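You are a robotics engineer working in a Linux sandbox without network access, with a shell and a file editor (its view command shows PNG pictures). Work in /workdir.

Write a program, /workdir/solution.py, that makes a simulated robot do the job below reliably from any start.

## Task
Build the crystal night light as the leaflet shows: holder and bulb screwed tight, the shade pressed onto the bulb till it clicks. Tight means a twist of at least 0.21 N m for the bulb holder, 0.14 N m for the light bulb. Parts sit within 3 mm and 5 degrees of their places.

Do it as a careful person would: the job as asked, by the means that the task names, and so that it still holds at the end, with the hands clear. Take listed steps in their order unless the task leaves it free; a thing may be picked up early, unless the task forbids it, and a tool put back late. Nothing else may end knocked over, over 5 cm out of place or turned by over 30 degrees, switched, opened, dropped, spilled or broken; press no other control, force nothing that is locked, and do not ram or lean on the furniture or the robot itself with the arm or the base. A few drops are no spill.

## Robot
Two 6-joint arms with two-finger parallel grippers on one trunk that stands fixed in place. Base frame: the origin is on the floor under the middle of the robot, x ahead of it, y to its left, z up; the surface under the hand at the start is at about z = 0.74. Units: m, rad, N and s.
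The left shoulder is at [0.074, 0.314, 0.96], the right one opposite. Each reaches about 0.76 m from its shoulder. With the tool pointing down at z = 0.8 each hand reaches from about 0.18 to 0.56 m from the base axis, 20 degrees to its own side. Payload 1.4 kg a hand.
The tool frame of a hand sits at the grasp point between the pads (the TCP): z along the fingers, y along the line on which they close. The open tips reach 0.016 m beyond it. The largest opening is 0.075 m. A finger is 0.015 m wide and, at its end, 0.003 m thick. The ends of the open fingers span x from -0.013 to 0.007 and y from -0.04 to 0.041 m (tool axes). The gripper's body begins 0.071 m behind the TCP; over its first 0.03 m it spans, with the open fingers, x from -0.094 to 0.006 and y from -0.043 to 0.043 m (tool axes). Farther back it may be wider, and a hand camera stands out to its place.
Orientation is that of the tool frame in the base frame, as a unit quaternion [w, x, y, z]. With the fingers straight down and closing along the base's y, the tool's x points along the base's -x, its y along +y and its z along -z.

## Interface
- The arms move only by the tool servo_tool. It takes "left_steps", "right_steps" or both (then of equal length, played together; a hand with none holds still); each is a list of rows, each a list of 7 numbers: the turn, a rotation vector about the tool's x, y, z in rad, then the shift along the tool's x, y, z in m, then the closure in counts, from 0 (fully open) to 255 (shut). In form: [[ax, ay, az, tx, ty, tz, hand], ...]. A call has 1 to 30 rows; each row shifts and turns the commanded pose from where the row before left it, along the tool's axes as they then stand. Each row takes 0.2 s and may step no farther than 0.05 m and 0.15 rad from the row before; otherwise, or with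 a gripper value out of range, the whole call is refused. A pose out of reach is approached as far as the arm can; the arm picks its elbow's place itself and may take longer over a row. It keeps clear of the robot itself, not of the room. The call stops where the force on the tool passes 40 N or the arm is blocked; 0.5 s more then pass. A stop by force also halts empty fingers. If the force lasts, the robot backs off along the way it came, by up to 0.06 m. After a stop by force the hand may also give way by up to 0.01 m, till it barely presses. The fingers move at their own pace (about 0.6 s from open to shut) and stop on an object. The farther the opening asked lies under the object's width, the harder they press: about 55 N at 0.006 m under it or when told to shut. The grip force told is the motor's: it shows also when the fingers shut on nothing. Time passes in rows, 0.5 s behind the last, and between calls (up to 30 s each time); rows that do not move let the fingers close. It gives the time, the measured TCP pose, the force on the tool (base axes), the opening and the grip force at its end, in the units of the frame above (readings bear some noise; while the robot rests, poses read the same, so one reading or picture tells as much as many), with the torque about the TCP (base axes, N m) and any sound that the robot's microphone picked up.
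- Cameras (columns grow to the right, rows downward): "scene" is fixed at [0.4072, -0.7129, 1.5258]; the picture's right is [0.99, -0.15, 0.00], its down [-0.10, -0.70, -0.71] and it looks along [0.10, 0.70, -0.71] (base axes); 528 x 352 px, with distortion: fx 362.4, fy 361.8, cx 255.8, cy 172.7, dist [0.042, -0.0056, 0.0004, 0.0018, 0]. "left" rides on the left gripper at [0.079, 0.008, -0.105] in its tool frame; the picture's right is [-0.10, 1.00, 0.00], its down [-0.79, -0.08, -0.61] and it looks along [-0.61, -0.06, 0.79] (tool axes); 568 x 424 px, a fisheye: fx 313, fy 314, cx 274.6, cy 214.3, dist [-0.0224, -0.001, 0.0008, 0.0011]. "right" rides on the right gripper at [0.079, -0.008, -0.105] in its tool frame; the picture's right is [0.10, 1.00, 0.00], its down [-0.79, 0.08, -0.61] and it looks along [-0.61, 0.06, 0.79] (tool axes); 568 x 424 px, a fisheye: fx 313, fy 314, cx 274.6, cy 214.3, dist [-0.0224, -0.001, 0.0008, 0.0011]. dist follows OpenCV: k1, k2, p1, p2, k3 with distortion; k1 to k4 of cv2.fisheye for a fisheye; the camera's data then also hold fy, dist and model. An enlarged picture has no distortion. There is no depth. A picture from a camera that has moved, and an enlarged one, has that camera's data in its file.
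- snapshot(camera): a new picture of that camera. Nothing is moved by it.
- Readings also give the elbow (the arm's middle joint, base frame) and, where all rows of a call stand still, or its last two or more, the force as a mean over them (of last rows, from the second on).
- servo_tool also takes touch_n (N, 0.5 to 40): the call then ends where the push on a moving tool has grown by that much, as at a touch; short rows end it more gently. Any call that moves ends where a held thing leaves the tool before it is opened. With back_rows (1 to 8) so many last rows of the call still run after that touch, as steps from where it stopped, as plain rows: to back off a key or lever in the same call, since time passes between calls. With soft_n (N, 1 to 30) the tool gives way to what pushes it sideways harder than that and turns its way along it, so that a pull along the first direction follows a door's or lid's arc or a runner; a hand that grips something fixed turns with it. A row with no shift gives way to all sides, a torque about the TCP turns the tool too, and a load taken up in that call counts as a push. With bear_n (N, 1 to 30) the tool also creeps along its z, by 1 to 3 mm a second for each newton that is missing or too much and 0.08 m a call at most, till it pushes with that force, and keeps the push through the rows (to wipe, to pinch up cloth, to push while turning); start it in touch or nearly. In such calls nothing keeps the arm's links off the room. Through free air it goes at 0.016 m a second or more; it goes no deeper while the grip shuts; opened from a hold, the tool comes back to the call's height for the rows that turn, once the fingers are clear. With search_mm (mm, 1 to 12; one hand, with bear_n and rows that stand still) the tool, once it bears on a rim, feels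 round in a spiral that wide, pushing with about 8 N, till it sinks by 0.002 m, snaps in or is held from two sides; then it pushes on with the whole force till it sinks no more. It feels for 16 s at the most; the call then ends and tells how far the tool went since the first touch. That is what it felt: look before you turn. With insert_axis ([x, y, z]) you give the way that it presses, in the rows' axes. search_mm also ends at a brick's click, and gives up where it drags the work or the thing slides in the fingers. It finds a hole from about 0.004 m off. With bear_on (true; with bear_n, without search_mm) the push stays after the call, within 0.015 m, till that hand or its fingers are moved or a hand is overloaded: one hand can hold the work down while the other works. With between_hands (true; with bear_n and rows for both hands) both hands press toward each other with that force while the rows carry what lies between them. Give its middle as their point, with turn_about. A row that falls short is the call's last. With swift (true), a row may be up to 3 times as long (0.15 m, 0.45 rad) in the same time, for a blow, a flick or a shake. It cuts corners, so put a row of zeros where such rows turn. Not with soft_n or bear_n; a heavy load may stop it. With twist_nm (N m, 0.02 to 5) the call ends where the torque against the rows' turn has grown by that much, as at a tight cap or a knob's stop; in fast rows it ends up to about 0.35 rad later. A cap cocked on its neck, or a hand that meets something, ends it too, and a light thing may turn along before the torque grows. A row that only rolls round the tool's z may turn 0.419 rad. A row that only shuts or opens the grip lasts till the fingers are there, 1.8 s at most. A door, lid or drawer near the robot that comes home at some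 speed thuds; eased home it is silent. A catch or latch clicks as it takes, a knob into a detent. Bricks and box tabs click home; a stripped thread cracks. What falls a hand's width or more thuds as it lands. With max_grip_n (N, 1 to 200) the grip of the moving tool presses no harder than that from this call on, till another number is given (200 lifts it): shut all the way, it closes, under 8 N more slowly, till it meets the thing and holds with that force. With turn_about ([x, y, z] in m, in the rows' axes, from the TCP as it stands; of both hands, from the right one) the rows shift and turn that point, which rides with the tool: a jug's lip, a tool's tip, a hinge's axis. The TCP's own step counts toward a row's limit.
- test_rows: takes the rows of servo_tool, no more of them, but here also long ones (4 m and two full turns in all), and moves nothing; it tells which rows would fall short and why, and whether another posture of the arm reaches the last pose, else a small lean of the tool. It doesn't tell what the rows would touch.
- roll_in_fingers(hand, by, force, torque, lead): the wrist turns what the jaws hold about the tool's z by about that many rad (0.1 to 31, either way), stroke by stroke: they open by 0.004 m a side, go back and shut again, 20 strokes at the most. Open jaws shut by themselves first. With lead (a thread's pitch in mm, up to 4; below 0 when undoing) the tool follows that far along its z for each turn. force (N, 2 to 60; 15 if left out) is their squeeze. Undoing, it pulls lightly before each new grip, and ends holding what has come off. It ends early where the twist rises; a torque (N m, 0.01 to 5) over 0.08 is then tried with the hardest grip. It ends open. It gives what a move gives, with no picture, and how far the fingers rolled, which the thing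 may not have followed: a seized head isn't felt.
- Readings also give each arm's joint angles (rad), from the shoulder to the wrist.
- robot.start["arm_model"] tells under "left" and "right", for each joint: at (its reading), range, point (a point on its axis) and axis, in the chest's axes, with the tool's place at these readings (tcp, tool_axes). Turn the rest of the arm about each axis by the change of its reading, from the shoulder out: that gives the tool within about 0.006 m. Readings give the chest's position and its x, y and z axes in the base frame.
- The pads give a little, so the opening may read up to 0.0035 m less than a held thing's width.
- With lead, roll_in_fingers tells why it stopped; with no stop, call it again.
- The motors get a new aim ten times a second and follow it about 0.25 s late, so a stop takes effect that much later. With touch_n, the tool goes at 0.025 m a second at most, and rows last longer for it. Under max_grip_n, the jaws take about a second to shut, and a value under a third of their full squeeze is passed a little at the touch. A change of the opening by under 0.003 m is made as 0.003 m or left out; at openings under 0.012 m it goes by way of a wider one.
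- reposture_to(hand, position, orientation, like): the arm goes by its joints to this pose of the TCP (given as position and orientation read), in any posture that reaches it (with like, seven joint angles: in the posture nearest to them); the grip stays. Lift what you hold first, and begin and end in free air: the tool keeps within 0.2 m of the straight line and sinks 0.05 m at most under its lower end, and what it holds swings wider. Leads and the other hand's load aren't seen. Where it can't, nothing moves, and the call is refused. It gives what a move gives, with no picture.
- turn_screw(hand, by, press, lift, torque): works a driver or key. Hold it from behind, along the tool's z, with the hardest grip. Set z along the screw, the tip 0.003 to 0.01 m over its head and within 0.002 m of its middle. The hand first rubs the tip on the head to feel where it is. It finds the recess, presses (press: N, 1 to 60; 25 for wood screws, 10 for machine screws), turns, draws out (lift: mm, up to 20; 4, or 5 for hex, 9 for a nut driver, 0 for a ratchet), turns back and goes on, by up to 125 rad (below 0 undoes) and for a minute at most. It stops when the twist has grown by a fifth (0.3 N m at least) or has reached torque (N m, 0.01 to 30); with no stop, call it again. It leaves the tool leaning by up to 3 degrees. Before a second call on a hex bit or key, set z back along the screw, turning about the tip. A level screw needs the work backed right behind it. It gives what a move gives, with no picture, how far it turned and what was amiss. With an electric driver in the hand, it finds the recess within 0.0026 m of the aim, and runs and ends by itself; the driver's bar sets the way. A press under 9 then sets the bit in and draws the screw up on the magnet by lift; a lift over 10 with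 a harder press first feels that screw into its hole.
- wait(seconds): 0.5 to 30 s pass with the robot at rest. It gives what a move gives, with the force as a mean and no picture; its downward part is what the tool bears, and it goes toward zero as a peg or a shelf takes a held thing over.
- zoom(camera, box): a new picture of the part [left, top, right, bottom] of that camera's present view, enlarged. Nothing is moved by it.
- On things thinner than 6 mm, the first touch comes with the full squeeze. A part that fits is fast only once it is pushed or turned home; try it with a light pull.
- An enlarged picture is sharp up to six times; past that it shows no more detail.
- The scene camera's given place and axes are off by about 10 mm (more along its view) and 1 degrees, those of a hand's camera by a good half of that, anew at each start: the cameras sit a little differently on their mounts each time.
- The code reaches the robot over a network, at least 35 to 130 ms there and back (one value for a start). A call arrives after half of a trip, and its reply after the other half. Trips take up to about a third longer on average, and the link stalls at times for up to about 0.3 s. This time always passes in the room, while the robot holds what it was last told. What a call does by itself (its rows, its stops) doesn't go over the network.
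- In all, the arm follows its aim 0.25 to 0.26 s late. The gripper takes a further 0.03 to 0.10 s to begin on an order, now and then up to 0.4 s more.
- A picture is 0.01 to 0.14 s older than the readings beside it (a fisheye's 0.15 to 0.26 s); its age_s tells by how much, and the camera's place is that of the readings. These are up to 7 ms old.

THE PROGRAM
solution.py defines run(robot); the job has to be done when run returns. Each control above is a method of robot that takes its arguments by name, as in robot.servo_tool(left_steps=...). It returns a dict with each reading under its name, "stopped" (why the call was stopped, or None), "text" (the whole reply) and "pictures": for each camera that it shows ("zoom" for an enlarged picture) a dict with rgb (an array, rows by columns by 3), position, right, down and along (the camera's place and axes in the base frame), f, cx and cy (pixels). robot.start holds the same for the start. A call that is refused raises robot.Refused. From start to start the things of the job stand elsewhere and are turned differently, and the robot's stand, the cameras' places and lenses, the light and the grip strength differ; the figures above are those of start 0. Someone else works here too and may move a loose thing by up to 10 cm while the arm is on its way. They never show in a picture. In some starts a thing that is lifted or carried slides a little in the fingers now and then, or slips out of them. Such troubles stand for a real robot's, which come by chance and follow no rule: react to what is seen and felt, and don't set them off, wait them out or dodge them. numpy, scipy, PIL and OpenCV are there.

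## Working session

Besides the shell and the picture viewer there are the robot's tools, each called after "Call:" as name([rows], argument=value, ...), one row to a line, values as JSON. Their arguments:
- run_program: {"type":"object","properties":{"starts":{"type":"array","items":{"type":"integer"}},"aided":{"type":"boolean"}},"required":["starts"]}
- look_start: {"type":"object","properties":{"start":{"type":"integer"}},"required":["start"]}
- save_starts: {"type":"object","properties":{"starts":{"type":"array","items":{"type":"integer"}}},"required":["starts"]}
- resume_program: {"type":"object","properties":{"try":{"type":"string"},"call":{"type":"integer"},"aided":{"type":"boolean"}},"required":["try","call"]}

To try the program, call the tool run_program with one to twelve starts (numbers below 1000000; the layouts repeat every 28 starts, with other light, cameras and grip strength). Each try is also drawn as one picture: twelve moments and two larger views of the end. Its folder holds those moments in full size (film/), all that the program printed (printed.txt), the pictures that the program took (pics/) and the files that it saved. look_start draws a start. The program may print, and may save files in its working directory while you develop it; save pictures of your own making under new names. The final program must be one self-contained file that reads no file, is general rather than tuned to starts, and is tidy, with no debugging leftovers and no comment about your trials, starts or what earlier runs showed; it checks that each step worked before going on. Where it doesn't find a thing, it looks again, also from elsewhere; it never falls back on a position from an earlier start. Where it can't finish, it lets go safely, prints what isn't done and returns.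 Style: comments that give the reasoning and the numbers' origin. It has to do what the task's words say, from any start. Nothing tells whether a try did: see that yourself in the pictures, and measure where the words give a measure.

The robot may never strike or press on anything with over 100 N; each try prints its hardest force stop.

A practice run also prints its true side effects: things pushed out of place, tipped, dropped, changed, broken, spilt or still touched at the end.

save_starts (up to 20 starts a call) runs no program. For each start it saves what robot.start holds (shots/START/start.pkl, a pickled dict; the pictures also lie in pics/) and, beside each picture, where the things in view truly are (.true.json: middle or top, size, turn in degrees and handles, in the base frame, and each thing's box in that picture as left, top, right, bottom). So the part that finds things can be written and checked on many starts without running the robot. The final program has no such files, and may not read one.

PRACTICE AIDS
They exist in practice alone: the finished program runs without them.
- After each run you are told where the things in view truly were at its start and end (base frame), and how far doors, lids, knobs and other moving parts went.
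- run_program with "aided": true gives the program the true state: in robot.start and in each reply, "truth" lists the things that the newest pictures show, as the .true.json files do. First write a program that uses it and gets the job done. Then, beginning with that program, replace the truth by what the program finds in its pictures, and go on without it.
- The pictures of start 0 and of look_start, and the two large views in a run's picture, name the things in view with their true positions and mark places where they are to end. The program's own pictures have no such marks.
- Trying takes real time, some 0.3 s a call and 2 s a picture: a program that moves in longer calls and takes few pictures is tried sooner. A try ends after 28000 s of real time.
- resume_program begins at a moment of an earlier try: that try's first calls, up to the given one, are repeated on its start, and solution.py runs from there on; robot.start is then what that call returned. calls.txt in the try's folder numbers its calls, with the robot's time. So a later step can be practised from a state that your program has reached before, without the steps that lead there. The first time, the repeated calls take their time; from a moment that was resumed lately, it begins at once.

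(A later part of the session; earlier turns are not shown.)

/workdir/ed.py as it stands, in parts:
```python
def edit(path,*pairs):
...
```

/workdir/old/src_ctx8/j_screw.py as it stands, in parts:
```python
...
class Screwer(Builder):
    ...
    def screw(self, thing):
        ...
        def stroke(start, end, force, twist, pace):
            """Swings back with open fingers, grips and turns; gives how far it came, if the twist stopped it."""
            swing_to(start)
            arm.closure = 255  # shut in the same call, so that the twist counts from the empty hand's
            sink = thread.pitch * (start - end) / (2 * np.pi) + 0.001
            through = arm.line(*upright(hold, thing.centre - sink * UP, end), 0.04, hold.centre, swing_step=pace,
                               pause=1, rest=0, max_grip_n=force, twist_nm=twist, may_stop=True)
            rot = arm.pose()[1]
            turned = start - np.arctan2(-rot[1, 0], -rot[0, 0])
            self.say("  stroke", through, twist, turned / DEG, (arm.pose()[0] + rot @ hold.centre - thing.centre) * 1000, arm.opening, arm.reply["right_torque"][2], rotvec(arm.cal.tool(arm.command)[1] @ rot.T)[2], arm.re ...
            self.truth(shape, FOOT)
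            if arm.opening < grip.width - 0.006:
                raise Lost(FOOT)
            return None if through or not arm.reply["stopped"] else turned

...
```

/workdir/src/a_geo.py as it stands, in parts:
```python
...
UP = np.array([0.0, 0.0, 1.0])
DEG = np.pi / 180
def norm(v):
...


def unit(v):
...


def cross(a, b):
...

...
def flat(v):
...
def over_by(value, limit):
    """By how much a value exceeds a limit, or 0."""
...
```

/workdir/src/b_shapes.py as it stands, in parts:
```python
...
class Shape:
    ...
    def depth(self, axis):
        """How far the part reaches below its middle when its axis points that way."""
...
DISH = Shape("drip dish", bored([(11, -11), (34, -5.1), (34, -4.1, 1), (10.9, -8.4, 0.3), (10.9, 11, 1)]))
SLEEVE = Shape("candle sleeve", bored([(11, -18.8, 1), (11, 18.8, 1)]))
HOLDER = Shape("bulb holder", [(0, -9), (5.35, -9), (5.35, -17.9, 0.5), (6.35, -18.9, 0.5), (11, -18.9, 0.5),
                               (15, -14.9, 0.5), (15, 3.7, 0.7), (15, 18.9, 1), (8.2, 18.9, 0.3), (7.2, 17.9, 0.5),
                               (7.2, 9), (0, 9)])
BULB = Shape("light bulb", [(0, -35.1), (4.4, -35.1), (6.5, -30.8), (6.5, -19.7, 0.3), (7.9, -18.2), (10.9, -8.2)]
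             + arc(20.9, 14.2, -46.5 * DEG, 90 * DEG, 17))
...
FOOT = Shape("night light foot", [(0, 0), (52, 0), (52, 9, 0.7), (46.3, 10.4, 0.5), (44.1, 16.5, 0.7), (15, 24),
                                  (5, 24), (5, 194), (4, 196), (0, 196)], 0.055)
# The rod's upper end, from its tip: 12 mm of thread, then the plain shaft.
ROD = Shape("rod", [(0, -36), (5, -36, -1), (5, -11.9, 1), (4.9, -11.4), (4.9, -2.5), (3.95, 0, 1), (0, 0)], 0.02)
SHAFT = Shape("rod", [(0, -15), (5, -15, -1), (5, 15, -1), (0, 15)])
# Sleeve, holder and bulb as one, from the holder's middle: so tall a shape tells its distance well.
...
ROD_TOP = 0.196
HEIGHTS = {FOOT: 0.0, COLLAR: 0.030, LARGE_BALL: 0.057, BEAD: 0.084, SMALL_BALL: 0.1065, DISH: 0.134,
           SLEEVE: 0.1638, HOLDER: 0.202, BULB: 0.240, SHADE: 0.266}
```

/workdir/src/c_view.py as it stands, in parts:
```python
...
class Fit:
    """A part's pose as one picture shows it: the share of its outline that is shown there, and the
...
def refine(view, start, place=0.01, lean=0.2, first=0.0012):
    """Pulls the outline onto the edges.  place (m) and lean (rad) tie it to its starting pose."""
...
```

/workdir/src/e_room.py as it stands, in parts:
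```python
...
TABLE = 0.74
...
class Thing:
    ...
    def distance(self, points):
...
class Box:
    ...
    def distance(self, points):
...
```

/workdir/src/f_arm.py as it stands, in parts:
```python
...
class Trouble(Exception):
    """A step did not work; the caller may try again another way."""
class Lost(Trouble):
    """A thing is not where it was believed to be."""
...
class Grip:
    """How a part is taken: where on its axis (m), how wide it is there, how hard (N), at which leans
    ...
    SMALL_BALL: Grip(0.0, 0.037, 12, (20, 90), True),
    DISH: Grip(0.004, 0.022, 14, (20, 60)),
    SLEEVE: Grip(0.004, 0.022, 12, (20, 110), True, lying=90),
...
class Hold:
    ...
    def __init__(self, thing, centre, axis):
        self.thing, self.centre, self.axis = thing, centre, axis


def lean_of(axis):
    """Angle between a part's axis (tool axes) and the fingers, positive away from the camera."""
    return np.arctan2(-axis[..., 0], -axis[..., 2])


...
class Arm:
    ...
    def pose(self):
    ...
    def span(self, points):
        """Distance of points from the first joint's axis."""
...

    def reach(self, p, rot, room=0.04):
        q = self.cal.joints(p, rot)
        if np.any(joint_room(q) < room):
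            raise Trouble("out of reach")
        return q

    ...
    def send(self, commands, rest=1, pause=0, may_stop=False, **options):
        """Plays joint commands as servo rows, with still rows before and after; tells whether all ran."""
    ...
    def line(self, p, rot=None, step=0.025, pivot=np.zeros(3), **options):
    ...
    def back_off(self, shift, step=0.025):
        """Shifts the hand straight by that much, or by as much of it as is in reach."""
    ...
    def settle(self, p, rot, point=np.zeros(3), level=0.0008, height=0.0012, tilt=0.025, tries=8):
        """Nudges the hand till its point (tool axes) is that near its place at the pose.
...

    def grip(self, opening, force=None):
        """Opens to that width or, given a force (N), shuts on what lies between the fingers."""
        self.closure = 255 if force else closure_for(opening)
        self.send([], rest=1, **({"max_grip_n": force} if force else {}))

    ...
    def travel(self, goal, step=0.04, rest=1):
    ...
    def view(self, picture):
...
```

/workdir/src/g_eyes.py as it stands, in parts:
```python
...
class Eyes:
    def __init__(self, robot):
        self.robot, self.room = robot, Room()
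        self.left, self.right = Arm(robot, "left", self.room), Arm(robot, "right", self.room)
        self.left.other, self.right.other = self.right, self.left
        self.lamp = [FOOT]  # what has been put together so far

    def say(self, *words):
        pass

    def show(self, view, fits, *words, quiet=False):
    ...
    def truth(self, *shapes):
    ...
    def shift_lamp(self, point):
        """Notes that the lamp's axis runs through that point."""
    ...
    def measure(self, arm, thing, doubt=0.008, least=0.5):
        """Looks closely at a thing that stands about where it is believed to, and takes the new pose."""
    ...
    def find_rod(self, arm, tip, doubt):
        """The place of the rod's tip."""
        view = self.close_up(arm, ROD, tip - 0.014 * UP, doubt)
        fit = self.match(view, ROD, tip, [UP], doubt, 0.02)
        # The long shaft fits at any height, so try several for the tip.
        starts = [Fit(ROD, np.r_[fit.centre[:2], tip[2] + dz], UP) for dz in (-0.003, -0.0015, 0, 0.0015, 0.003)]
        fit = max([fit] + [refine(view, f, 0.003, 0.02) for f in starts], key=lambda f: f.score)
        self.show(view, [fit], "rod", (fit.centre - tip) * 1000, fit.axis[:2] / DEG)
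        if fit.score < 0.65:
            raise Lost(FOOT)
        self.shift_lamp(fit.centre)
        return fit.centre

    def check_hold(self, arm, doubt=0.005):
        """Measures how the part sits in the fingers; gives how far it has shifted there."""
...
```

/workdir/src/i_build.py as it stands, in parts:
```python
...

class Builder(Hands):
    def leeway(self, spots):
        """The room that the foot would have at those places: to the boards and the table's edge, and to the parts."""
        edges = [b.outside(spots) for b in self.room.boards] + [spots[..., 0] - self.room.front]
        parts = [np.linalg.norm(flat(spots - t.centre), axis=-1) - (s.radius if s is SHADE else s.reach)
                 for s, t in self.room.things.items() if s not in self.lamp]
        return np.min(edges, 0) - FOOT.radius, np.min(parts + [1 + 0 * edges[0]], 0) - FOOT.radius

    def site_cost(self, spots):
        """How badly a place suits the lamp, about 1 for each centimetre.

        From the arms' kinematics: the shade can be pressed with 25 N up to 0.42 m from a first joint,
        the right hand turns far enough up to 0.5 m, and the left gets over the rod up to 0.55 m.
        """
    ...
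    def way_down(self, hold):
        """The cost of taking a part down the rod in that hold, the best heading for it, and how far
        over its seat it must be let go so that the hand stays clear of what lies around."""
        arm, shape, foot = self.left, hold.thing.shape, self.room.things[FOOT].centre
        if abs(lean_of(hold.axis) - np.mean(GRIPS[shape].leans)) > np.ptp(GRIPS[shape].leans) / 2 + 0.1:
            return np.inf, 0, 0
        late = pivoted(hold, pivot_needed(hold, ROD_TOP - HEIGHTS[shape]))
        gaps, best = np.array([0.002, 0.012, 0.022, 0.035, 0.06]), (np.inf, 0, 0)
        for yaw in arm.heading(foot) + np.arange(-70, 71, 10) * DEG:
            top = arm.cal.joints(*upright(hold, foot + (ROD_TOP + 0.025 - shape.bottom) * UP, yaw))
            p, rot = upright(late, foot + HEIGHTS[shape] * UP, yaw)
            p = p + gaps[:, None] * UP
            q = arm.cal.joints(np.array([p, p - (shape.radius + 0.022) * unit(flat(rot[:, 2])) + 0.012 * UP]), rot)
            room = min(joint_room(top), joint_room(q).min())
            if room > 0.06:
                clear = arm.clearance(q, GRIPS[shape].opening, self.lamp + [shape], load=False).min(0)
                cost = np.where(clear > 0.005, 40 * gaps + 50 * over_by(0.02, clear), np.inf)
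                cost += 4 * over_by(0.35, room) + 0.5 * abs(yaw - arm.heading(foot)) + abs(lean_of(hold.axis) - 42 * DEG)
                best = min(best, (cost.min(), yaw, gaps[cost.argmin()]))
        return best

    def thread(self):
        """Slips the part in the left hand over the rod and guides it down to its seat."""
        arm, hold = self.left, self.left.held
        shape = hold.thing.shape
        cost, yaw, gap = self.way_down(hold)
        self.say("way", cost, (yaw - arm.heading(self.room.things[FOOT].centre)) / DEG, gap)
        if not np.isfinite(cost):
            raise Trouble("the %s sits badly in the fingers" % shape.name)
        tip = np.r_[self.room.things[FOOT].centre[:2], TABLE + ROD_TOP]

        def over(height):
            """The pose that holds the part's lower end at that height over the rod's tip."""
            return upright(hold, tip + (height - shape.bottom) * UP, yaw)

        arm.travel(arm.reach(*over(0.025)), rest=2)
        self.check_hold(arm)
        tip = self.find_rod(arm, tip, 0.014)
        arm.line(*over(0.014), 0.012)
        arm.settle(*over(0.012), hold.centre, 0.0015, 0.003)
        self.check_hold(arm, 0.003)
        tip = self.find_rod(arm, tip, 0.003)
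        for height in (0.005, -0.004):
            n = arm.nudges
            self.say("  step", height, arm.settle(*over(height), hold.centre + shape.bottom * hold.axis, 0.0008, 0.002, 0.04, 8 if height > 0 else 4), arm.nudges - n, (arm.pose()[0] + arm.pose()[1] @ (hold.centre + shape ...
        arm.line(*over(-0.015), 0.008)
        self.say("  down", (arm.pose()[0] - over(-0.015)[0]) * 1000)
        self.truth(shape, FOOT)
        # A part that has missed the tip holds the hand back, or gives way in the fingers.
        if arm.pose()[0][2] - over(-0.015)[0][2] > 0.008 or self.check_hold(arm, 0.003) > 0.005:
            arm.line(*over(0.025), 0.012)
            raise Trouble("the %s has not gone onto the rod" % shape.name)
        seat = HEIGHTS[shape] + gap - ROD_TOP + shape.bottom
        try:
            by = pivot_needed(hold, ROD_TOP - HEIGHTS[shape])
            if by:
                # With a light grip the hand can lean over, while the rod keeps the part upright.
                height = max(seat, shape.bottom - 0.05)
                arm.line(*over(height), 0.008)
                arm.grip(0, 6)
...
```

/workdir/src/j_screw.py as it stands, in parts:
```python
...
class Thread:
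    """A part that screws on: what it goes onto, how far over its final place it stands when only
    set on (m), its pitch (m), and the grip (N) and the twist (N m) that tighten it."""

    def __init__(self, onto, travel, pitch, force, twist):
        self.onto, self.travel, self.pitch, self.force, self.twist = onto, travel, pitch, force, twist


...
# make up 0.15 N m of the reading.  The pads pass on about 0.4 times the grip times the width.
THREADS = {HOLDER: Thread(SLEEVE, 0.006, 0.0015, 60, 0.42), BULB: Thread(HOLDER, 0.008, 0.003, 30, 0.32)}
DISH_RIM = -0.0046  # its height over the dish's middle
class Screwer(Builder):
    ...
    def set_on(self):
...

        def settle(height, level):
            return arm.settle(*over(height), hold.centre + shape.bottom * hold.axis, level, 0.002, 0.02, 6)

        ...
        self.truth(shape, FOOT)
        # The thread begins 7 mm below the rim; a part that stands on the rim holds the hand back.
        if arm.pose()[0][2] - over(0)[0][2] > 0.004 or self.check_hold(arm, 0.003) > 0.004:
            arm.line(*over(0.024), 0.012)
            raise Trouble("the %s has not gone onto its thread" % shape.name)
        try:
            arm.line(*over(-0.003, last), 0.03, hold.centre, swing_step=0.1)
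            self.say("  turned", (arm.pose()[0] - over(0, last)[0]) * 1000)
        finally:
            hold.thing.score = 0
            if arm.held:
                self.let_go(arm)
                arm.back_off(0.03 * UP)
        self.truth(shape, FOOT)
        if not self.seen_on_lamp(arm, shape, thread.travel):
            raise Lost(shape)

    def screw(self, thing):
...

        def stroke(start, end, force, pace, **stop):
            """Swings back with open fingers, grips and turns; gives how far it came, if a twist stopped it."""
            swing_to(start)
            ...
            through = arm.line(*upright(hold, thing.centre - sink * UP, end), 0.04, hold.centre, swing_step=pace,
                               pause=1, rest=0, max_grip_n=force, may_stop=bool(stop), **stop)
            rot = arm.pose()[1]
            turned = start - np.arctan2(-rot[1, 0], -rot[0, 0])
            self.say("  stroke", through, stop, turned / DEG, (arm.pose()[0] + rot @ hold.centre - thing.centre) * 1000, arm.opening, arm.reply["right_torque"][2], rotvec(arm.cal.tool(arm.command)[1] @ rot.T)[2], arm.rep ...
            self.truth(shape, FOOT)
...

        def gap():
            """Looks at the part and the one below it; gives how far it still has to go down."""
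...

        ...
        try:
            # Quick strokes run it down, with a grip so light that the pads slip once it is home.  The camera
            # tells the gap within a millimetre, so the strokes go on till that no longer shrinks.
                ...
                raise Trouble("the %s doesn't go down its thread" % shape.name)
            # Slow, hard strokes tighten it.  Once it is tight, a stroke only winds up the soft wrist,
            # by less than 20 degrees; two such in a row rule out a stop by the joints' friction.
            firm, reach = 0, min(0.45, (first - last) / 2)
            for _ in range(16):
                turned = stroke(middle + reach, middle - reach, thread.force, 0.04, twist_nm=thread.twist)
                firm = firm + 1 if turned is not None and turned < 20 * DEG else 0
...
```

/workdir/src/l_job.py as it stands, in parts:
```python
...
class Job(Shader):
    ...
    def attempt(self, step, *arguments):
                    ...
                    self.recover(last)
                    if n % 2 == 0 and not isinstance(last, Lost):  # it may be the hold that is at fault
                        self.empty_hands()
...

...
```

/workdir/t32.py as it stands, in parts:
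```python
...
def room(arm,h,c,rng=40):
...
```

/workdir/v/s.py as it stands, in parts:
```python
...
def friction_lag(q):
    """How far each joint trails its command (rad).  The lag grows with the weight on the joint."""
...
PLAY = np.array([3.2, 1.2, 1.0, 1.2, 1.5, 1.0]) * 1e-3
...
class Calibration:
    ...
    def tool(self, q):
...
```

```bash
cd /workdir && cp -r src old/src_ctx10a
python3 - <<'EOF'
from ed import edit
edit('src/b_shapes.py',
'''ROD = Shape("rod", [(0, -36), (5, -36, -1), (5, -11.9, 1), (4.9, -11.4), (4.9, -2.5), (3.95, 0, 1), (0, 0)], 0.02)
''','''ROD, ROD_END = (Shape("rod", [(0, -length), (5, -length, -1), (5, -11.9, 1), (4.9, -11.4), (4.9, -2.5), (3.95, 0, 1),
                              (0, 0)], 0.02) for length in (36, 20))
''')
edit('src/f_arm.py',
'''    DISH: Grip(0.004, 0.022, 14, (20, 60)),''','''    DISH: Grip(0.004, 0.022, 14, (35, 65)),  # held more steeply, it would hide the rod from the camera''',
'''    def grip(self, opening, force=None):''','''    def poise(self, p, rot, point, height, level):
        """Settles the hand's point that far over its place at the pose, on the arc on which it will sink."""
        q = self.reach(p, rot, 0.0)
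        q[1] -= height / self.lever(p + rot @ point)
        return self.settle(*self.cal.tool(q), point, level, 0.003, 0.03)

    def sink(self, p, rot, point):
        """Lowers the hand's point to its height at the pose; gives how far from its place it ends.

        The lamp's top is level with the shoulder, so that joint alone takes the hand straight down
        there.  The others, whose jumps would throw it aside, are eased off till friction holds them.
        """
        def miss():
            now, axes = self.pose()
            return now + axes @ point - p - rot @ point

        lag = friction_lag(self.q)
        command = self.q + 0.5 * (self.command - self.q) - 0.2 * lag * self.slack / PLAY
        for _ in range(3):
            if miss()[2] < 0.002 or norm(miss()[:2]) > 0.005:
                break
            command[1] = max(self.command[1], self.q[1] + lag[1]) + miss()[2] / self.lever(p + rot @ point)
            eased = np.r_[command[0], self.command[1], command[2:]]
            self.send(list(np.linspace(eased, command, 2 + int((command[1] - eased[1]) / 0.012))))
        return miss()

    def grip(self, opening, force=None):''',
'''    def reach(self, p, rot, room=0.04):''','''    def lever(self, point):
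        """Level distance of a point from the shoulder joint's axis."""
        return self.span(point) - 0.02

    def reach(self, p, rot, room=0.04):''')
edit('src/g_eyes.py',
'''        self.lamp = [FOOT]  # what has been put together so far
''','''        self.lamp = [FOOT]  # what has been put together so far
        # Where the left camera saw the rod's tip when a part last went on.  So far over the table
        # the calibrated arm reads heights between 1 mm too low and 7 mm too high.
        self.rod_tip = (TABLE + ROD_TOP + 0.003) * UP
''',
('        # The long shaft fits at any height, so try several for the tip.','        self.show(view, [fit], "rod"'),
'''        last = self.rod_tip if norm(self.rod_tip - tip) < 0.02 else tip

        def likelihood(fit, way):
            """The score, less a hundredth for each millimetre that way from where the tip last was."""
            return fit.score - min(0.1, 10 * abs((fit.centre - last) @ way))

        # The shaft fits at any height, so the rod's end alone has to tell that.
        starts = [np.r_[fit.centre[:2], last[2] + dz] for dz in np.linspace(-0.0075, 0.0075, 11)]
        fit = max((refine(view, Fit(ROD_END, start, UP), 0.003, 0.02, 0.0006) for start in starts), key=lambda f: likelihood(f, UP))
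        # A highlight may pass for its edge and make it seem farther off, so it is also tried at its last distance.
        ray = fit.centre - view.eye
        sight = unit(flat(ray))
        there = view.eye + ray * ((last - view.eye) @ sight) / (ray @ sight)
        starts = [fit.centre] + [there + aside * cross(UP, sight) for aside in (-0.0005, 0, 0.0005)]
        fit = max((refine(view, Fit(ROD, start, UP), 0.001, 0.02, 0.0004) for start in starts), key=lambda f: likelihood(f, sight))
''',
'''        if fit.score < 0.65:
            raise Lost(FOOT)
        self.shift_lamp(fit.centre)
        return fit.centre

    def check_hold''','''        if fit.score < 0.55:
            raise Lost(FOOT)
        self.shift_lamp(fit.centre)
        return fit.centre

    def check_hold''')
edit('src/i_build.py',
'''class Builder(Hands):
''','''class Builder(Hands):
    def __init__(self, robot):
        super().__init__(robot)
        self.missed = []  # headings from which the next part has not gone on

''',
'''abs(lean_of(hold.axis) - 42 * DEG)
''','''abs(lean_of(hold.axis) - 42 * DEG)
                cost += sum(abs(yaw - failed) < 25 * DEG for failed in self.missed)  # from elsewhere the rod may show better
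''',
'''        tip = np.r_[self.room.things[FOOT].centre[:2], TABLE + ROD_TOP]
''','''        tip = np.r_[self.room.things[FOOT].centre[:2], self.rod_tip[2]]
        self.missed.append(yaw)
''',
('''        self.check_hold(arm)
        tip = self.find_rod(arm, tip, 0.014)''','''        seat = HEIGHTS[shape] + gap'''),
'''        for height, doubt, level in ((0.012, 0.014, 0.0015), (0.009, 0.003, 0.0008)):
            self.check_hold(arm, min(doubt, 0.005))
            tip = self.find_rod(arm, tip, doubt)
            if doubt > 0.01:
                arm.line(*over(0.014), 0.012)
            n = arm.nudges
            self.say("  step", height, arm.poise(*over(0), hold.end(), height, level), arm.nudges - n, (arm.pose()[0] + arm.pose()[1] @ hold.end() - tip) * 1000)
        miss = arm.sink(*over(-0.011), hold.end())
        self.say("  down", miss * 1000)
        self.truth(shape, FOOT)
        # A part that has missed the tip slides off it, holds the hand back or gives way in the fingers.
        if norm(miss[:2]) > 0.005 or over_by(miss[2], 0) + self.check_hold(arm, 0.003) > 0.006:
            arm.back_off(0.035 * UP, 0.012)
            raise Trouble("the %s has not gone onto the rod" % shape.name)
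        self.rod_tip, self.missed = tip, []
''')
edit('src/f_arm.py',
'''        self.thing, self.centre, self.axis = thing, centre, axis

''','''        self.thing, self.centre, self.axis = thing, centre, axis

    def end(self):
        """The middle of the thing's lower end."""
        return self.centre + self.thing.shape.bottom * self.axis

''')
edit('src/j_screw.py',
'''set on (m), its pitch (m), and the grip (N) and the twist (N m) that tighten it."""

    def __init__(self, onto, travel, pitch, force, twist):
        self.onto, self.travel, self.pitch, self.force, self.twist = onto, travel, pitch, force, twist
''','''set on (m), its pitch (m), the gap as the camera reads it (m) at which it may be about to come
    home, and the grip (N) and the twist (N m) that tighten it."""

    def __init__(self, onto, travel, pitch, near, force, twist):
        self.onto, self.travel, self.pitch, self.near, self.force, self.twist = onto, travel, pitch, near, force, twist
''',
'''Thread(SLEEVE, 0.006, 0.0015, 60, 0.42), BULB: Thread(HOLDER, 0.008, 0.003, 30, 0.32)}''',
'''Thread(SLEEVE, 0.006, 0.0015, 0.0002, 60, 0.42), BULB: Thread(HOLDER, 0.008, 0.003, 0.0026, 30, 0.32)}''',
('''        def settle(height, level):''','''        try:
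            arm.line(*over(-0.003, last)'''),
'''        # The thread begins 7 mm below the rim; a part that stands on the rim holds the hand back.
        arm.travel(arm.reach(*over(0.024)), rest=2)
        for height, doubt, level in ((0.012, 0.014, 0.0015), (0.009, 0.003, 0.0008)):
            self.check_hold(arm, 0.004)
            self.measure(arm, below, doubt, 0.4)
            if doubt > 0.01:
                arm.line(*over(0.021), 0.012)
            self.say("  step", arm.poise(*over(0.007), hold.end(), height, level))
        miss = arm.sink(*over(-0.002), hold.end())
        self.say("  on", miss * 1000)
        self.truth(shape, FOOT)
        if norm(miss[:2]) > 0.005 or miss[2] > 0.006 or self.check_hold(arm, 0.003) > 0.004:
            arm.back_off(0.022 * UP, 0.012)
            raise Trouble("the %s has not gone onto its thread" % shape.name)
''',
'''        def stroke(start, end, force, pace, **stop):
            """Swings back with open fingers, grips and turns; gives how far it came, if a twist stopped it."""''',
'''        def stroke(start, end, force, pace, twist):
            """Swings back with open fingers, grips and turns; gives how far it came, if it was stopped."""''',
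'''pause=1, rest=0, max_grip_n=force, may_stop=bool(stop), **stop)''','''pause=1, rest=0, max_grip_n=force, may_stop=True, twist_nm=twist)''',
'''through, stop, turned''','''through, twist, turned''',
('''            # Quick strokes run it down''','''            # Slow, hard strokes'''),
'''            # Quick strokes with a light grip run it down.  They can't stop short, so they end before it is home.
            advance, left, idle = thread.pitch * (first - last) / (2 * np.pi), gap() - thread.near, 0
            while left > 0.5 * advance and idle < 2:
                strokes = min(int(left / advance + 0.5), 5)
                stopped = any(stroke(first, last, grip.force, 0.14, 0.22) is not None for _ in range(strokes))
                before, left = left, gap() - thread.near
                idle += stopped or before - left < 0.5 * strokes * advance
            if left > 0.002:
                raise Trouble("the %s doesn't go down its thread" % shape.name)
''',
'''            for _ in range(16):
                turned = stroke(middle + reach, middle - reach, thread.force, 0.04, twist_nm=thread.twist)''',
'''            for _ in range(24):
                turned = stroke(middle + reach, middle - reach, thread.force, 0.04, thread.twist)''')
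edit('src/l_job.py',
'''                    if n % 2 == 0 and not isinstance(last, Lost):  # it may be the hold that is at fault''',
'''                    if n == 4 or n % 2 == 0 and not isinstance(last, Lost):  # it may be the hold that is at fault''')
EOF
grep -n "def stroke" -A16 src/j_screw.py; grep -n "#15[2-9] " runs/041_start126/log.txt | cut -c1-160; python3 tl.py 041_start126 153 154 155 156 157 158 159 160
```

```text
147:        def stroke(start, end, force, pace, twist):
148-            """Swings back with open fingers, grips and turns; gives how far it came, if it was stopped."""
149-            swing_to(start)
150-            arm.closure = 255  # shut in the same call, so that the twist counts from the empty hand's
151-            sink = thread.pitch * (start - end) / (2 * np.pi) + 0.001
152-            through = arm.line(*upright(hold, thing.centre - sink * UP, end), 0.04, hold.centre, swing_step=pace,
153-                               pause=1, rest=0, max_grip_n=force, may_stop=True, twist_nm=twist)
154-            rot = arm.pose()[1]
155-            turned = start - np.arctan2(-rot[1, 0], -rot[0, 0])
156-            self.say("  stroke", through, twist, turned / DEG, (arm.pose()[0] + rot @ hold.centre - thing.centre) * 1000, arm.opening, arm.reply["right_torque"][2], rotvec(arm.cal.tool(arm.command)[1] @ rot.T)[2], arm.reply["left_torque"][2], arm.reply.get("heard"))
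157-            self.truth(shape, FOOT)
158-            if arm.opening < grip.width - 0.006:
159-                raise Lost(FOOT)
160-            return turned if "torque" in (arm.reply["stopped"] or "") else None
161-
162-        def gap():
163-            """Looks at the part and the one below it; gives how far it still has to go down."""
295:675 #152 t bulb 0.66/1.00 inspect [ 4.4  2.2 -2. ] 53.46 24.07
299:678 #153 t bulb 0.56/1.00 measure [ 0.6  1.2 -1.9] 12.05
302:680 #154 t bulb 0.56/1.00 measure [ 0.8  2.1 -1.9] 13.31
305:682 #155 t bulb 0.55/1.00 measure [-1.3  1.1 -1. ] 4.187
306:684 #156 t bulb 0.55/1.00 measure [ 1.7  0.5 -0.4] 1.621
307:685 #157 t bulb 0.52/1.00 measure [-1.2  0.4 -0.5] 0.3393
310:709 #159 t bulb 0.71/1.00 inspect [-4.4 -4.9 10.8] 71.82 50.08
```

View /workdir/v/a.png

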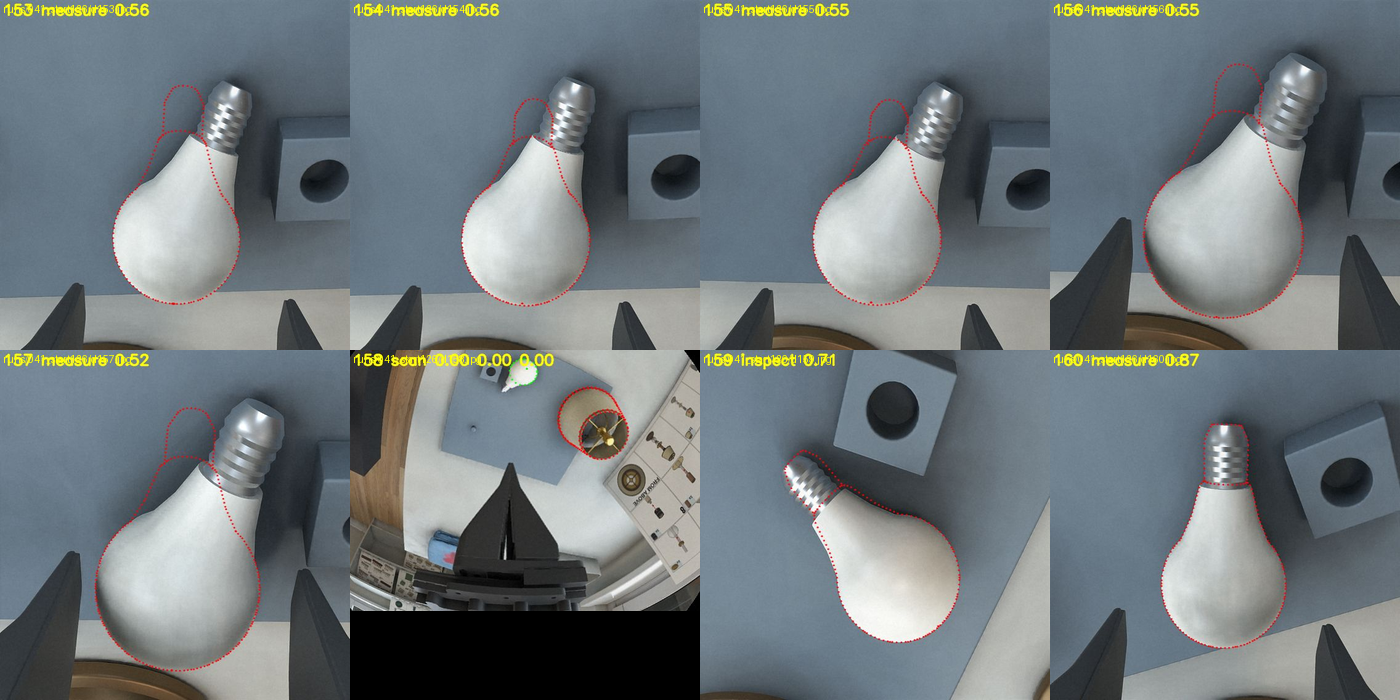

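```bash
cd /workdir && cat src/ga_map.py
```

```text
# ----------------------------------------------------------------------------------------------
# The table seen from above: where each part may be, the boards and the table's edge
# ----------------------------------------------------------------------------------------------
CELL = 0.002
GRID = np.stack(np.meshgrid(np.arange(0.15, 0.8, CELL), np.arange(-0.68, 0.68, CELL), [0.0], indexing="ij"), -1)[:, :, 0]


class Looks:
    """How a part shows from above: its radius there and its middle's usual height (m); its colour against the table's, as the
    logarithms of brightness, red over blue and excess of green; how far each of these may be off
    (twice what different light makes of them); the mix of them in which it stands out, and by how
    much at least; and the tilts (degrees) at which it can rest, on the level or over a board's edge."""

    def __init__(self, size, height, colour, bounds, mix, contrast, tilts):
        self.size, self.height, self.colour, self.bounds = size, height, np.array(colour), np.array(bounds)
        self.mix, self.contrast, self.tilts = np.array(mix, np.float32), contrast, tilts


WARM, DARK, BRIGHT = (0, 1, 3), (-1, 0, 0), (1, 1, 0)
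LOOKS = {  # large things first, since a small one's likeness can be found in them
    SHADE: Looks(0.062, 0.055, (-1.0, 0.41, 0.08), (0.7, 0.25, 0.07), WARM, 0.2, (0, 104)),
    FOOT: Looks(0.052, 0.0, (-1.0, 0.54, 0.04), (0.6, 0.25, 0.04), WARM, 0.25, (0,)),
    DISH: Looks(0.034, 0.018, (-1.0, 1.05, 0.26), (0.9, 0.7, 0.18), WARM, 0.5, (0, 18, 150)),
    BULB: Looks(0.022, 0.022, (0.15, 0.05, -0.01), (0.3, 0.17, 0.03), BRIGHT, 0.08, (70,)),
    HOLDER: Looks(0.02, 0.021, (-1.55, 0.03, 0.0), (0.7, 0.28, 0.035), DARK, 0.35, (0, 90, 180)),
    COLLAR: Looks(0.017, 0.012, (-1.1, 0.56, 0.04), (0.7, 0.22, 0.04), WARM, 0.3, (0, 22, 90, 180)),
    SLEEVE: Looks(0.017, 0.022, (-0.8, 0.46, -0.02), (0.8, 0.24, 0.03), WARM, 0.15, (0, 90)),
    BEAD: Looks(0.012, 0.012, (-0.9, 0.85, 0.22), (0.8, 0.45, 0.12), WARM, 0.5, (0, 40, 90)),
    LARGE_BALL: Looks(0.023, 0.026, (-0.45, 0.11, 0.045), (0.6, 0.22, 0.03), WARM, 0.07, (0,)),
    SMALL_BALL: Looks(0.019, 0.022, (-0.45, 0.11, 0.045), (0.6, 0.22, 0.03), WARM, 0.07, (0,)),
}
# The boards' pegs and socket block, which hold nothing: (ahead, left, width, height) from the middle, mm.
STUDS = {"left": [(-75, 70, 9, 10), (-75, -70, 9, 10), (-51, 0, 9, 10), (54, 70, 9, 10), (54, -70, 9, 10), (69, 0, 9, 10)],
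         "right": [(-75, 61, 31, 14), (-75, -51, 9, 10)]}
BOARD_HALF = (0.13, 0.12, BOARD / 2)


def top_view(view, height):
    """The picture's colours laid on the level plane at that height; NaN where it isn't seen."""
    points = GRID + height * UP
    u = view.project(points)
    seen = view.usable(u) & ~view.covered(points) & (unit(view.eye - points)[..., 2] > 0.42)
    seen = cv2.erode(seen.astype(np.uint8), np.ones((7, 7))) > 0
    r, g, b = cv2.split(np.log(cv2.remap(cv2.GaussianBlur(view.rgb, (0, 0), 0.8), u.astype(np.float32), None, cv2.INTER_LINEAR) + 4))
    colours = np.dstack([(r + g + b) / 3, r - b, g - (r + b) / 2])
    # The bare table is the brightest wide surface.
    middle = colours[seen & (np.abs(GRID[..., 0] - 0.42) < 0.2) & (np.abs(GRID[..., 1]) < 0.55)]
    colours -= np.median(middle[middle[:, 0] > np.quantile(middle[:, 0], 0.7)], 0)
    return np.where(seen[..., None], colours, np.nan)


def blanked(top, view, height, things):
    """A top view with those things painted over in the table's colour."""
    mask = np.zeros(view.free.shape, np.uint8)
    for thing in things:
        cv2.fillConvexPoly(mask, cv2.convexHull(np.round(view.project(thing.hull())).astype(np.int32)), 1)
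    hidden = cv2.remap(cv2.dilate(mask, np.ones((3, 3))), view.project(GRID + height * UP).astype(np.float32), None, cv2.INTER_NEAREST)
    return top * (hidden == 0)[..., None]


def smoothed(image, width):
    """Local mean that leaves out NaN; NaN where too little is known."""
    known = np.isfinite(image).astype(np.float32)
    weight = cv2.GaussianBlur(known, (0, 0), width / CELL)
    return np.where(weight > 0.7, cv2.GaussianBlur(np.nan_to_num(image), (0, 0), width / CELL) / (weight + 1e-6), np.nan)


def blobs(shape, top):
    """Places where something of a part's size and colour stands out from all round it, best first."""
    looks = LOOKS[shape]
    signal = top @ looks.mix
    inside, width = np.nan_to_num(smoothed(signal, 0.5 * looks.size), nan=-9), int(looks.size / CELL) * 2 + 1
    inside[GRID[..., 0] < 0.18] = -9  # the robot's own beam reaches 0.171 m ahead
    found = []
    for i, k in np.argwhere((inside == cv2.dilate(inside, np.ones((width, width)))) & (inside > -9)):
        near = np.s_[max(i - width, 0):i + width, max(k - width, 0):k + width]
        out = np.linalg.norm(GRID[near] - GRID[i, k], axis=2) / looks.size + 0 * signal[near]
        disc, ring = out < 0.9, (out > 1.3) & (out < 1.7)
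        if ring.sum() > 20:
            # The part may fill only half the disc, and a neighbour a quarter of the ring.
            colour = np.median(top[near][disc & (signal[near] >= np.median(signal[near][disc]))], 0)
            off = np.abs(colour - looks.colour) / looks.bounds
            if off.max() < 1 and colour @ looks.mix - np.quantile(signal[near][ring], 0.75) > looks.contrast:
                found.append((norm(off), GRID[i, k] + (TABLE + looks.height) * UP))
    return [place for _, place in sorted(found, key=lambda f: f[0])]


def merged(tops):
    """The median of several top views."""
    count = np.isfinite(tops).sum(0, keepdims=True)
    return np.take_along_axis(np.sort(tops, 0), count // 2 * (count > 1), 0)[0]


def find_board(top, side):
    """The board on that side: the rectangle that is most clearly darker and bluer just inside its rim."""
    blue = np.nan_to_num(np.clip(-top[..., 1] - 0.4 * top[..., 0], 0.08, 0.26) - 0.17)
    mine = (np.abs(GRID[..., 1] * MIRROR[side][1] - 0.28) < 0.2) & (np.abs(GRID[..., 0] - 0.44) < 0.18)
    patch = np.stack(np.meshgrid(*[np.arange(-100, 101) * CELL] * 2, [0.0], indexing="ij"), -1)[:, :, 0]

    def best(yaw):
        out = Box([0, 0, 0], BOARD_HALF, turn(UP * yaw)).outside(patch)
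        stamp = (np.clip(-out / CELL, -1, 1) * np.exp(-(out / 0.02) ** 2)).astype(np.float32)
        score = cv2.filter2D(blue, -1, stamp, borderType=cv2.BORDER_CONSTANT) * mine
        return score.max(), score.argmax(), yaw

    rough = max(best(yaw) for yaw in np.arange(-44, 45, 4) * DEG)[2]
    _, cell, yaw = max(best(rough + more) for more in np.arange(-3, 3.1, 0.5) * DEG)
    return Box(GRID.reshape(-1, 3)[cell] + (TABLE + BOARD / 2) * UP, BOARD_HALF, turn(UP * yaw))


def front_edge(top):
    """How far ahead the table begins; before it lies the floor, which is dark and brown."""
    light = (top[..., 0] - top[..., 1])[:, np.abs(GRID[0, :, 1]) < 0.5]
    floor = (light < -0.75).sum(1) >= (light > -0.75).sum(1)
    return GRID[np.argmin(floor), 0, 0]


def find_leaflet(views):
    """The leaflet, as a box with a centimetre to spare.  It is an A3 sheet that leans back by 28 degrees,
    ruled into four by three panels, with a big circle in the last."""
    lean = turn([0, 28 * DEG, 0])
    _, side, slope = lean.T
    lines = np.array([(y * side + z * slope, side) for y in np.linspace(-0.19, 0.19, 8) for z in (0.003, 0.094, 0.182, 0.268)]
                     + [(y * side + z * slope, slope) for y in np.linspace(-0.206, 0.206, 5) for z in np.linspace(0.03, 0.25, 6)]
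                     + [((0.035 * np.cos(a) - 0.152) * side + (0.035 * np.sin(a) + 0.046) * slope, np.cos(a) * slope - np.sin(a) * side)
                        for a in np.arange(12) * 30 * DEG])
    places = np.stack(np.meshgrid(np.arange(0.5, 0.82, 0.008), np.arange(-0.3, 0.3, 0.008), [TABLE]), -1).reshape(-1, 1, 3)

    def best(yaw):
        points, ways = np.moveaxis(lines @ turn(UP * yaw).T, 1, 0)
        score = sum(view.agreement(places + points, ways, 2, 2.0) for view in views)
        return score.max(), score.argmax(), yaw

    _, n, yaw = max(best(yaw) for yaw in np.arange(-27, 28, 3) * DEG)
    axes = turn(UP * yaw) @ lean
    return Box(places[n, 0] + axes @ [0.04, 0, 0.149], [0.05, 0.22, 0.159], axes)


# ----------------------------------------------------------------------------------------------
# Finding things
# ----------------------------------------------------------------------------------------------
# Places to look from, for the left hand: x, y, z of the TCP, heading and lean (degrees).  They are
# over the rod's tip, cover the table's half, and turn each joint both ways for the calibration.
LOOKOUTS = [(0.26, 0.3, 0.99, 0, 0), (0.42, 0.3, 0.98, 0, 5), (0.38, 0.25, 0.98, 70, 0), (0.36, 0.38, 0.98, -80, 0),
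            (0.32, 0.15, 1.0, -45, 12), (0.3, 0.42, 0.98, 25, 5), (0.46, 0.2, 0.99, -10, 20)]
OWN = {"left": [FOOT] + STACK, "right": [FOOT, HOLDER, BULB, SHADE]}  # what lies in front of each arm
# More places for a thing that has got away: far ahead, far out, close to the robot and in the middle.
OUTPOSTS = [(0.5, 0.4, 0.98, 15, 20), (0.32, 0.47, 0.98, 55, 25), (0.24, 0.12, 1.0, -70, 5), (0.42, 0.05, 1.01, -35, 25)]
# Leans and headings aside (degrees) for a close look from above and from the side.
FROM_ABOVE = [(10, 0), (5, -70), (5, 70), (25, 0), (25, -50), (25, 50), (40, 0), (45, -70), (45, 70), (45, -35), (45, 35), (55, 0)]
FROM_THE_SIDE = [(50, 0), (50, -40), (50, 40), (60, 0)]


class Finder(Eyes):
    def __init__(self, robot):
        super().__init__(robot)
        self.views = {}  # each arm's pictures from its lookouts

    def knows(self, shape):
        return shape in self.room.things and self.room.things[shape].score > 0

    def identify(self, view, shape, centre, doubt, step):
        """The best fit of a part near that place, whichever way it rests."""
        if shape is FOOT:  # it carries along what is on its rod
            view.screens = [Thing(s, centre + HEIGHTS[s] * UP, UP) for s in self.lamp[1:]]
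        return self.match(view, shape, centre, tilted(LOOKS[shape].tilts, step), doubt, 0.05 if shape is FOOT else 0.2)

    def in_the_open(self, point, eye, things):
        """Whether a point is neither in nor behind one of those things, the leaflet with its drawings or a wall."""
        sight = np.linspace(point, eye, 80)
        return all(t.distance(sight).min() > 0 for t in things + self.room.walls)

    def confirm(self, arm, rough, least, doubt):
        """Enlarges what may be a part.  If it fits with more than that score, and its size in the picture puts
        it within doubt (m) of the table, the part is taken to be there; gives that fit, or None."""
        shape, things = rough.shape, self.room.things
        view = arm.zoom(rough.centre, 1.3 * shape.size + 0.006)
        fit = self.identify(view, shape, rough.centre, 0.005 + 0.15 * shape.size, 15)
        thing = Thing(shape, fit.centre, UP if shape is FOOT else fit.axis, fit.score)
        thing.mark = Mark(*self.room.rest_height(thing))
        self.show(view, [fit], "new", fit.centre * 1000, angle(fit.axis, UP) / DEG, (fit.centre[2] - thing.mark.height) * 1000, rough.score, least)
        if fit.score < least or abs(fit.centre[2] - thing.mark.height) > doubt:
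            return None
        if shape in things:
            arm.cal.forget(things[shape].mark)
        things[shape] = thing
        arm.cal.note(view, fit, thing.mark)
        if shape is FOOT:
            self.shift_lamp(fit.centre)
        return fit

    def scan(self, arm, shapes, doubt):
        """Takes a picture and looks in it for those parts in turn, each within doubt (m) of its place if it has one."""
        view, height = arm.snapshot(), TABLE + 0.02
        top = top_view(view, height)
        taken = [t for s, t in self.placed().items() if s not in shapes and not (s in self.lamp and FOOT in shapes)]
        for shape in shapes:
            known = self.room.things[shape] if self.knows(shape) else None
            wide, shown, near, others = 0.008 + 0.45 * shape.size, 0.4 if shape is FOOT and self.lamp[1:] else 0.7, [], []
            for place in blobs(shape, blanked(top, view, height, taken)):
                if norm(place - view.eye) < 0.55 and self.in_the_open(place + 0.015 * UP, view.eye, taken):
                    (near if known and norm(flat(known.centre - place)) < doubt + shape.radius / 2 else others).append(place)
            fits = [self.match(view, shape, place, [known.axis], wide) for place in near]
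            best = max((f for f in fits if f.score > 0.5 and f.shown > shown), key=lambda f: f.score, default=None)
            if best:
                arm.cal.note(view, best, known.mark)
                sight = best.centre - view.eye
                known.centre = view.eye + sight * (known.centre[2] - view.eye[2]) / sight[2]
            fits = [self.identify(view, shape, place, wide, 30) for place in others[:5] if not best or known.score < 0.68]
            for rough in sorted((f for f in fits if f.score > 0.42 and f.shown > shown), key=lambda f: -f.score)[:2]:
                # Likenesses fit with up to 0.57, the parts themselves with 0.6 to 0.9.  One elsewhere has to
                # fit better than the first, unless that is gone and may have been moved there.
                moved = known and not best and norm(known.centre - rough.centre) < 0.13
                fit = self.confirm(arm, rough, 0.6 if moved else known.score + 0.03 if known else 0.48 if shape is FOOT else 0.56, doubt)
                if fit:
                    known, best = self.room.things[shape], fit
            view.screens = []
            if best:
                taken.append(Thing(shape, best.centre, best.axis))
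        self.show(view, [Fit(t.shape, t.centre, t.axis) for t in taken], "scan", quiet=True)
        return view

    def comb(self, arm, shape, point):
        """Looks for a part's outline all round a point, since its colour doesn't stand out on or against another."""
        others = [t for s, t in self.placed().items() if not (s in self.lamp and shape is FOOT)]
        for x, y in sorted(product((-1, 0, 1), repeat=2), key=np.linalg.norm):
            place = np.r_[point[:2] + 0.08 * np.array([x, y]), TABLE + LOOKS[shape].height]
            if arm.sees(place, 0.45) and not self.knows(shape):
                view = arm.zoom(place, shape.size + 0.045)
                view.screens = [t for t in others if norm(flat(t.centre - place)) < 0.2]
                rough = self.identify(view, shape, place, 0.045, 25)
                self.show(view, [rough], "comb", rough.centre * 1000)
                if rough.score > 0.5 and rough.shown > 0.5 and self.in_the_open(rough.centre + 0.003 * UP, view.eye, others):
                    self.confirm(arm, rough, 0.6, 0.03)

    def visit(self, arm, p, rot):
        """Takes the hand to a pose to look from, if it can go there with room to spare."""
        q = arm.cal.joints(p, rot)
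        if joint_room(q) < 0.04 or arm.clearance(q) < 0.025:
            return False
        try:
            arm.route(q)
        except Trouble:
            return False
        arm.travel(q, rest=2)
        return True

    def lookouts(self, arm, places, point=None):
        """Takes the hand to each of those lookouts in turn; given a point, to those that face it first."""
        mirror = MIRROR[arm.side]
        poses = [(np.array(place[:3]) * mirror, attitude(place[3] * DEG * mirror[1], place[4] * DEG)) for place in places]
        if point is not None:
            poses.sort(key=lambda pose: angle(pose[1].T @ (point - pose[0]) - arm.cal.eye, CLEAR_SIGHT))
        return (pose for pose in poses if self.visit(arm, *pose))

    def close_looks(self, arm, thing, ways):
        """Takes the camera near to a thing, in each of those ways in turn."""
        for lean, aside in ways:
            rot = attitude(arm.heading(thing.centre) + aside * DEG, lean * DEG)
            if self.visit(arm, thing.centre - rot @ (arm.cal.eye + (0.16 + 2 * thing.shape.size) * CLEAR_SIGHT), rot):
                yield lean, aside

    def calibrate(self, arm):
        places = arm.cal.solve()
        for thing in self.room.things.values():
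            thing.centre = places.get(thing.mark, thing.centre)

    def survey(self, arm):
        """Calibrates the arm and maps its half of the table."""
        views = []
        for _ in self.lookouts(arm, LOOKOUTS):
            if not arm.cal.tips:
                arm.grip(WIDEST)
                self.find_fingertips(arm)
                arm.grip(0)  # shut fingers hide less
                self.calibrate(arm)
            # Errors of 6 degrees misplace a thing by 5 cm at first.
            views.append(self.scan(arm, [s for s in LOOKS if s in OWN[arm.side]], 0.05 if len(views) < 3 else 0.025))
            self.calibrate(arm)
        if not arm.cal.tips or len(arm.cal.sightings) < 6:
            raise Trouble("the %s camera has seen too little to guide its hand" % arm.side)
        for view in views:
            (view.eye, view.axes), view.tool = arm.cal.camera(view.q), arm.cal.tool(view.q)
        top = merged([top_view(view, TABLE + BOARD / 2) for view in views])
        self.room.add_board(find_board(top, arm.side), STUDS[arm.side])
        self.room.front = max(self.room.front, front_edge(top))
        for shape in self.room.things.keys() & OWN[arm.side]:
            thing = self.room.things[shape]
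            thing.mark.height, thing.mark.doubt = self.room.rest_height(thing)
        self.calibrate(arm)
        self.views[arm.side] = views

    def map_table(self):
        """Surveys both halves of the table, and notes what the hands must keep off."""
        for arm in (self.right, self.left):
            if arm.side not in self.views:
                if self.views:
                    arm.other.park()
                self.survey(arm)
        leaflet = find_leaflet(self.views["right"] + self.views["left"])
        self.say("leaflet", leaflet.centre * 1000, np.arctan2(*leaflet.axes[1::-1, 0]) / DEG)
        # The table stands against a wall on the left, which leaves room for the board and the parts round it.
        wall = max(0.58, self.room.boards[1].centre[1] + 0.27)
        self.room.walls += [leaflet, Box([0.4, wall + 0.1, 1], [1, 0.1, 1])]
        for thing in self.room.things.values():
            if leaflet.distance(thing.centre) < -0.005:  # one of its drawings
                thing.score = 0

    def owner(self, shape):
        return self.left if shape in OWN["left"] else self.right

    def neighbours(self, point):
        """The parts that lie loose round a point, the large ones first."""
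        held = [arm.held.thing.shape for arm in (self.left, self.right) if arm.held]
        return [s for s in LOOKS if self.knows(s) and s not in held and (s not in self.lamp or not self.lamp[1:])
                and norm(flat(self.room.things[s].centre - point)) < 0.25]

    def locate(self, shape):
        """Searches the table for a thing whose place isn't known, beginning where it was last."""
        owner, last = self.owner(shape), self.room.things.get(shape)
        point = last and np.r_[last.centre[:2], TABLE]
        self.say("LOCATE", shape.name)
        for arm in (owner, owner.other):
            arm.other.park()
            arm.closure = 255
            for n, _ in enumerate(self.lookouts(arm, LOOKOUTS + OUTPOSTS, point)):
                # A part that has fallen may have pushed others aside.
                self.scan(arm, (self.neighbours(point) if last and shape is not FOOT else []) + [shape], 0.025)
                if last and n in (1, 2, 3):
                    self.comb(arm, shape, point)
                if self.knows(shape):
                    self.truth(shape)
                    return
        raise Trouble("the %s can't be found" % shape.name)

    def look_round(self, arm, centre):
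        """Checks from above that the loose things round a point have stayed put."""
        arm.other.park()
        arm.closure = 255
        if next(self.lookouts(arm, LOOKOUTS, centre), None):
            self.scan(arm, self.neighbours(centre), 0.025)

    def sightings(self, arm, thing):
        """Looks at a part from near, from up to seven sides; gives each picture with the part's fit in it."""
        seen = 0
        for _ in self.close_looks(arm, thing, FROM_ABOVE):
            view = self.close_up(arm, thing.shape, thing.centre, 0.016)
            fit = self.identify(view, thing.shape, thing.centre, 0.016, 15)
            self.show(view, [fit], "inspect", (fit.centre - thing.centre) * 1000, angle(fit.axis, UP) / DEG, angle(fit.axis, thing.axis) / DEG)
            if fit.score > 0.5:
                thing.centre, seen = fit.centre, seen + 1
                yield view, fit
            if not seen:
                raise Lost(thing.shape)
            if seen == 7:
                return

    def inspect_ball(self, arm, ball):
        """Looks at a ball till one direction for its bore beats all that are 20 degrees or more from it."""
        axes, total = np.array(tilted(np.arange(0, 91, 2), 2)), 0
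        for view, fit in self.sightings(arm, ball):
            total = total + bore_scores(view, fit, axes)
            ball.axis = axes[total.argmax()]
            self.say("  margin", total.max() - total[np.abs(axes @ ball.axis) < np.cos(20 * DEG)].max(), angle(ball.axis, UP) / DEG)
            if total.max() - total[np.abs(axes @ ball.axis) < np.cos(20 * DEG)].max() > 0.15:
                break
        if angle(ball.axis, UP) < 9 * DEG:  # so near to upright it would sink onto its flat
            ball.axis = UP

    def inspect(self, arm, thing):
        """Looks at a part till it is plain which way its axis points, and which end is which."""
        shape, looks = thing.shape, []

        def margin(axis):
            """By how much the fits with that axis beat the others, over all looks."""
            total = 0
            for fits in looks:
                along = np.array([f.axis @ axis for f in fits])
                same = (np.abs(along) if GRIPS[shape].either_end else along) > np.cos(20 * DEG)
                scores = np.array([f.score for f in fits])
                total += max(scores[same], default=scores.min()) - max(scores[~same], default=0.45)
            return total

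        for view, fit in self.sightings(arm, thing):
            looks.append([fit, self.match(view, shape, fit.centre, [-fit.axis], 0.004)])
            thing.axis = max(chain(*looks), key=lambda f: margin(f.axis) + 0.01 * f.score).axis
            self.say("  margin", margin(thing.axis), [round(f.score, 2) for f in looks[-1]], angle(thing.axis, UP) / DEG)
            if margin(thing.axis) > 0.08:
                break
        if GRIPS[shape].either_end and thing.axis[2] < 0:
            thing.axis = -thing.axis
        if angle(thing.axis, UP) < 4 * DEG:  # as near as it can be told, it stands flat
            thing.axis = UP
```

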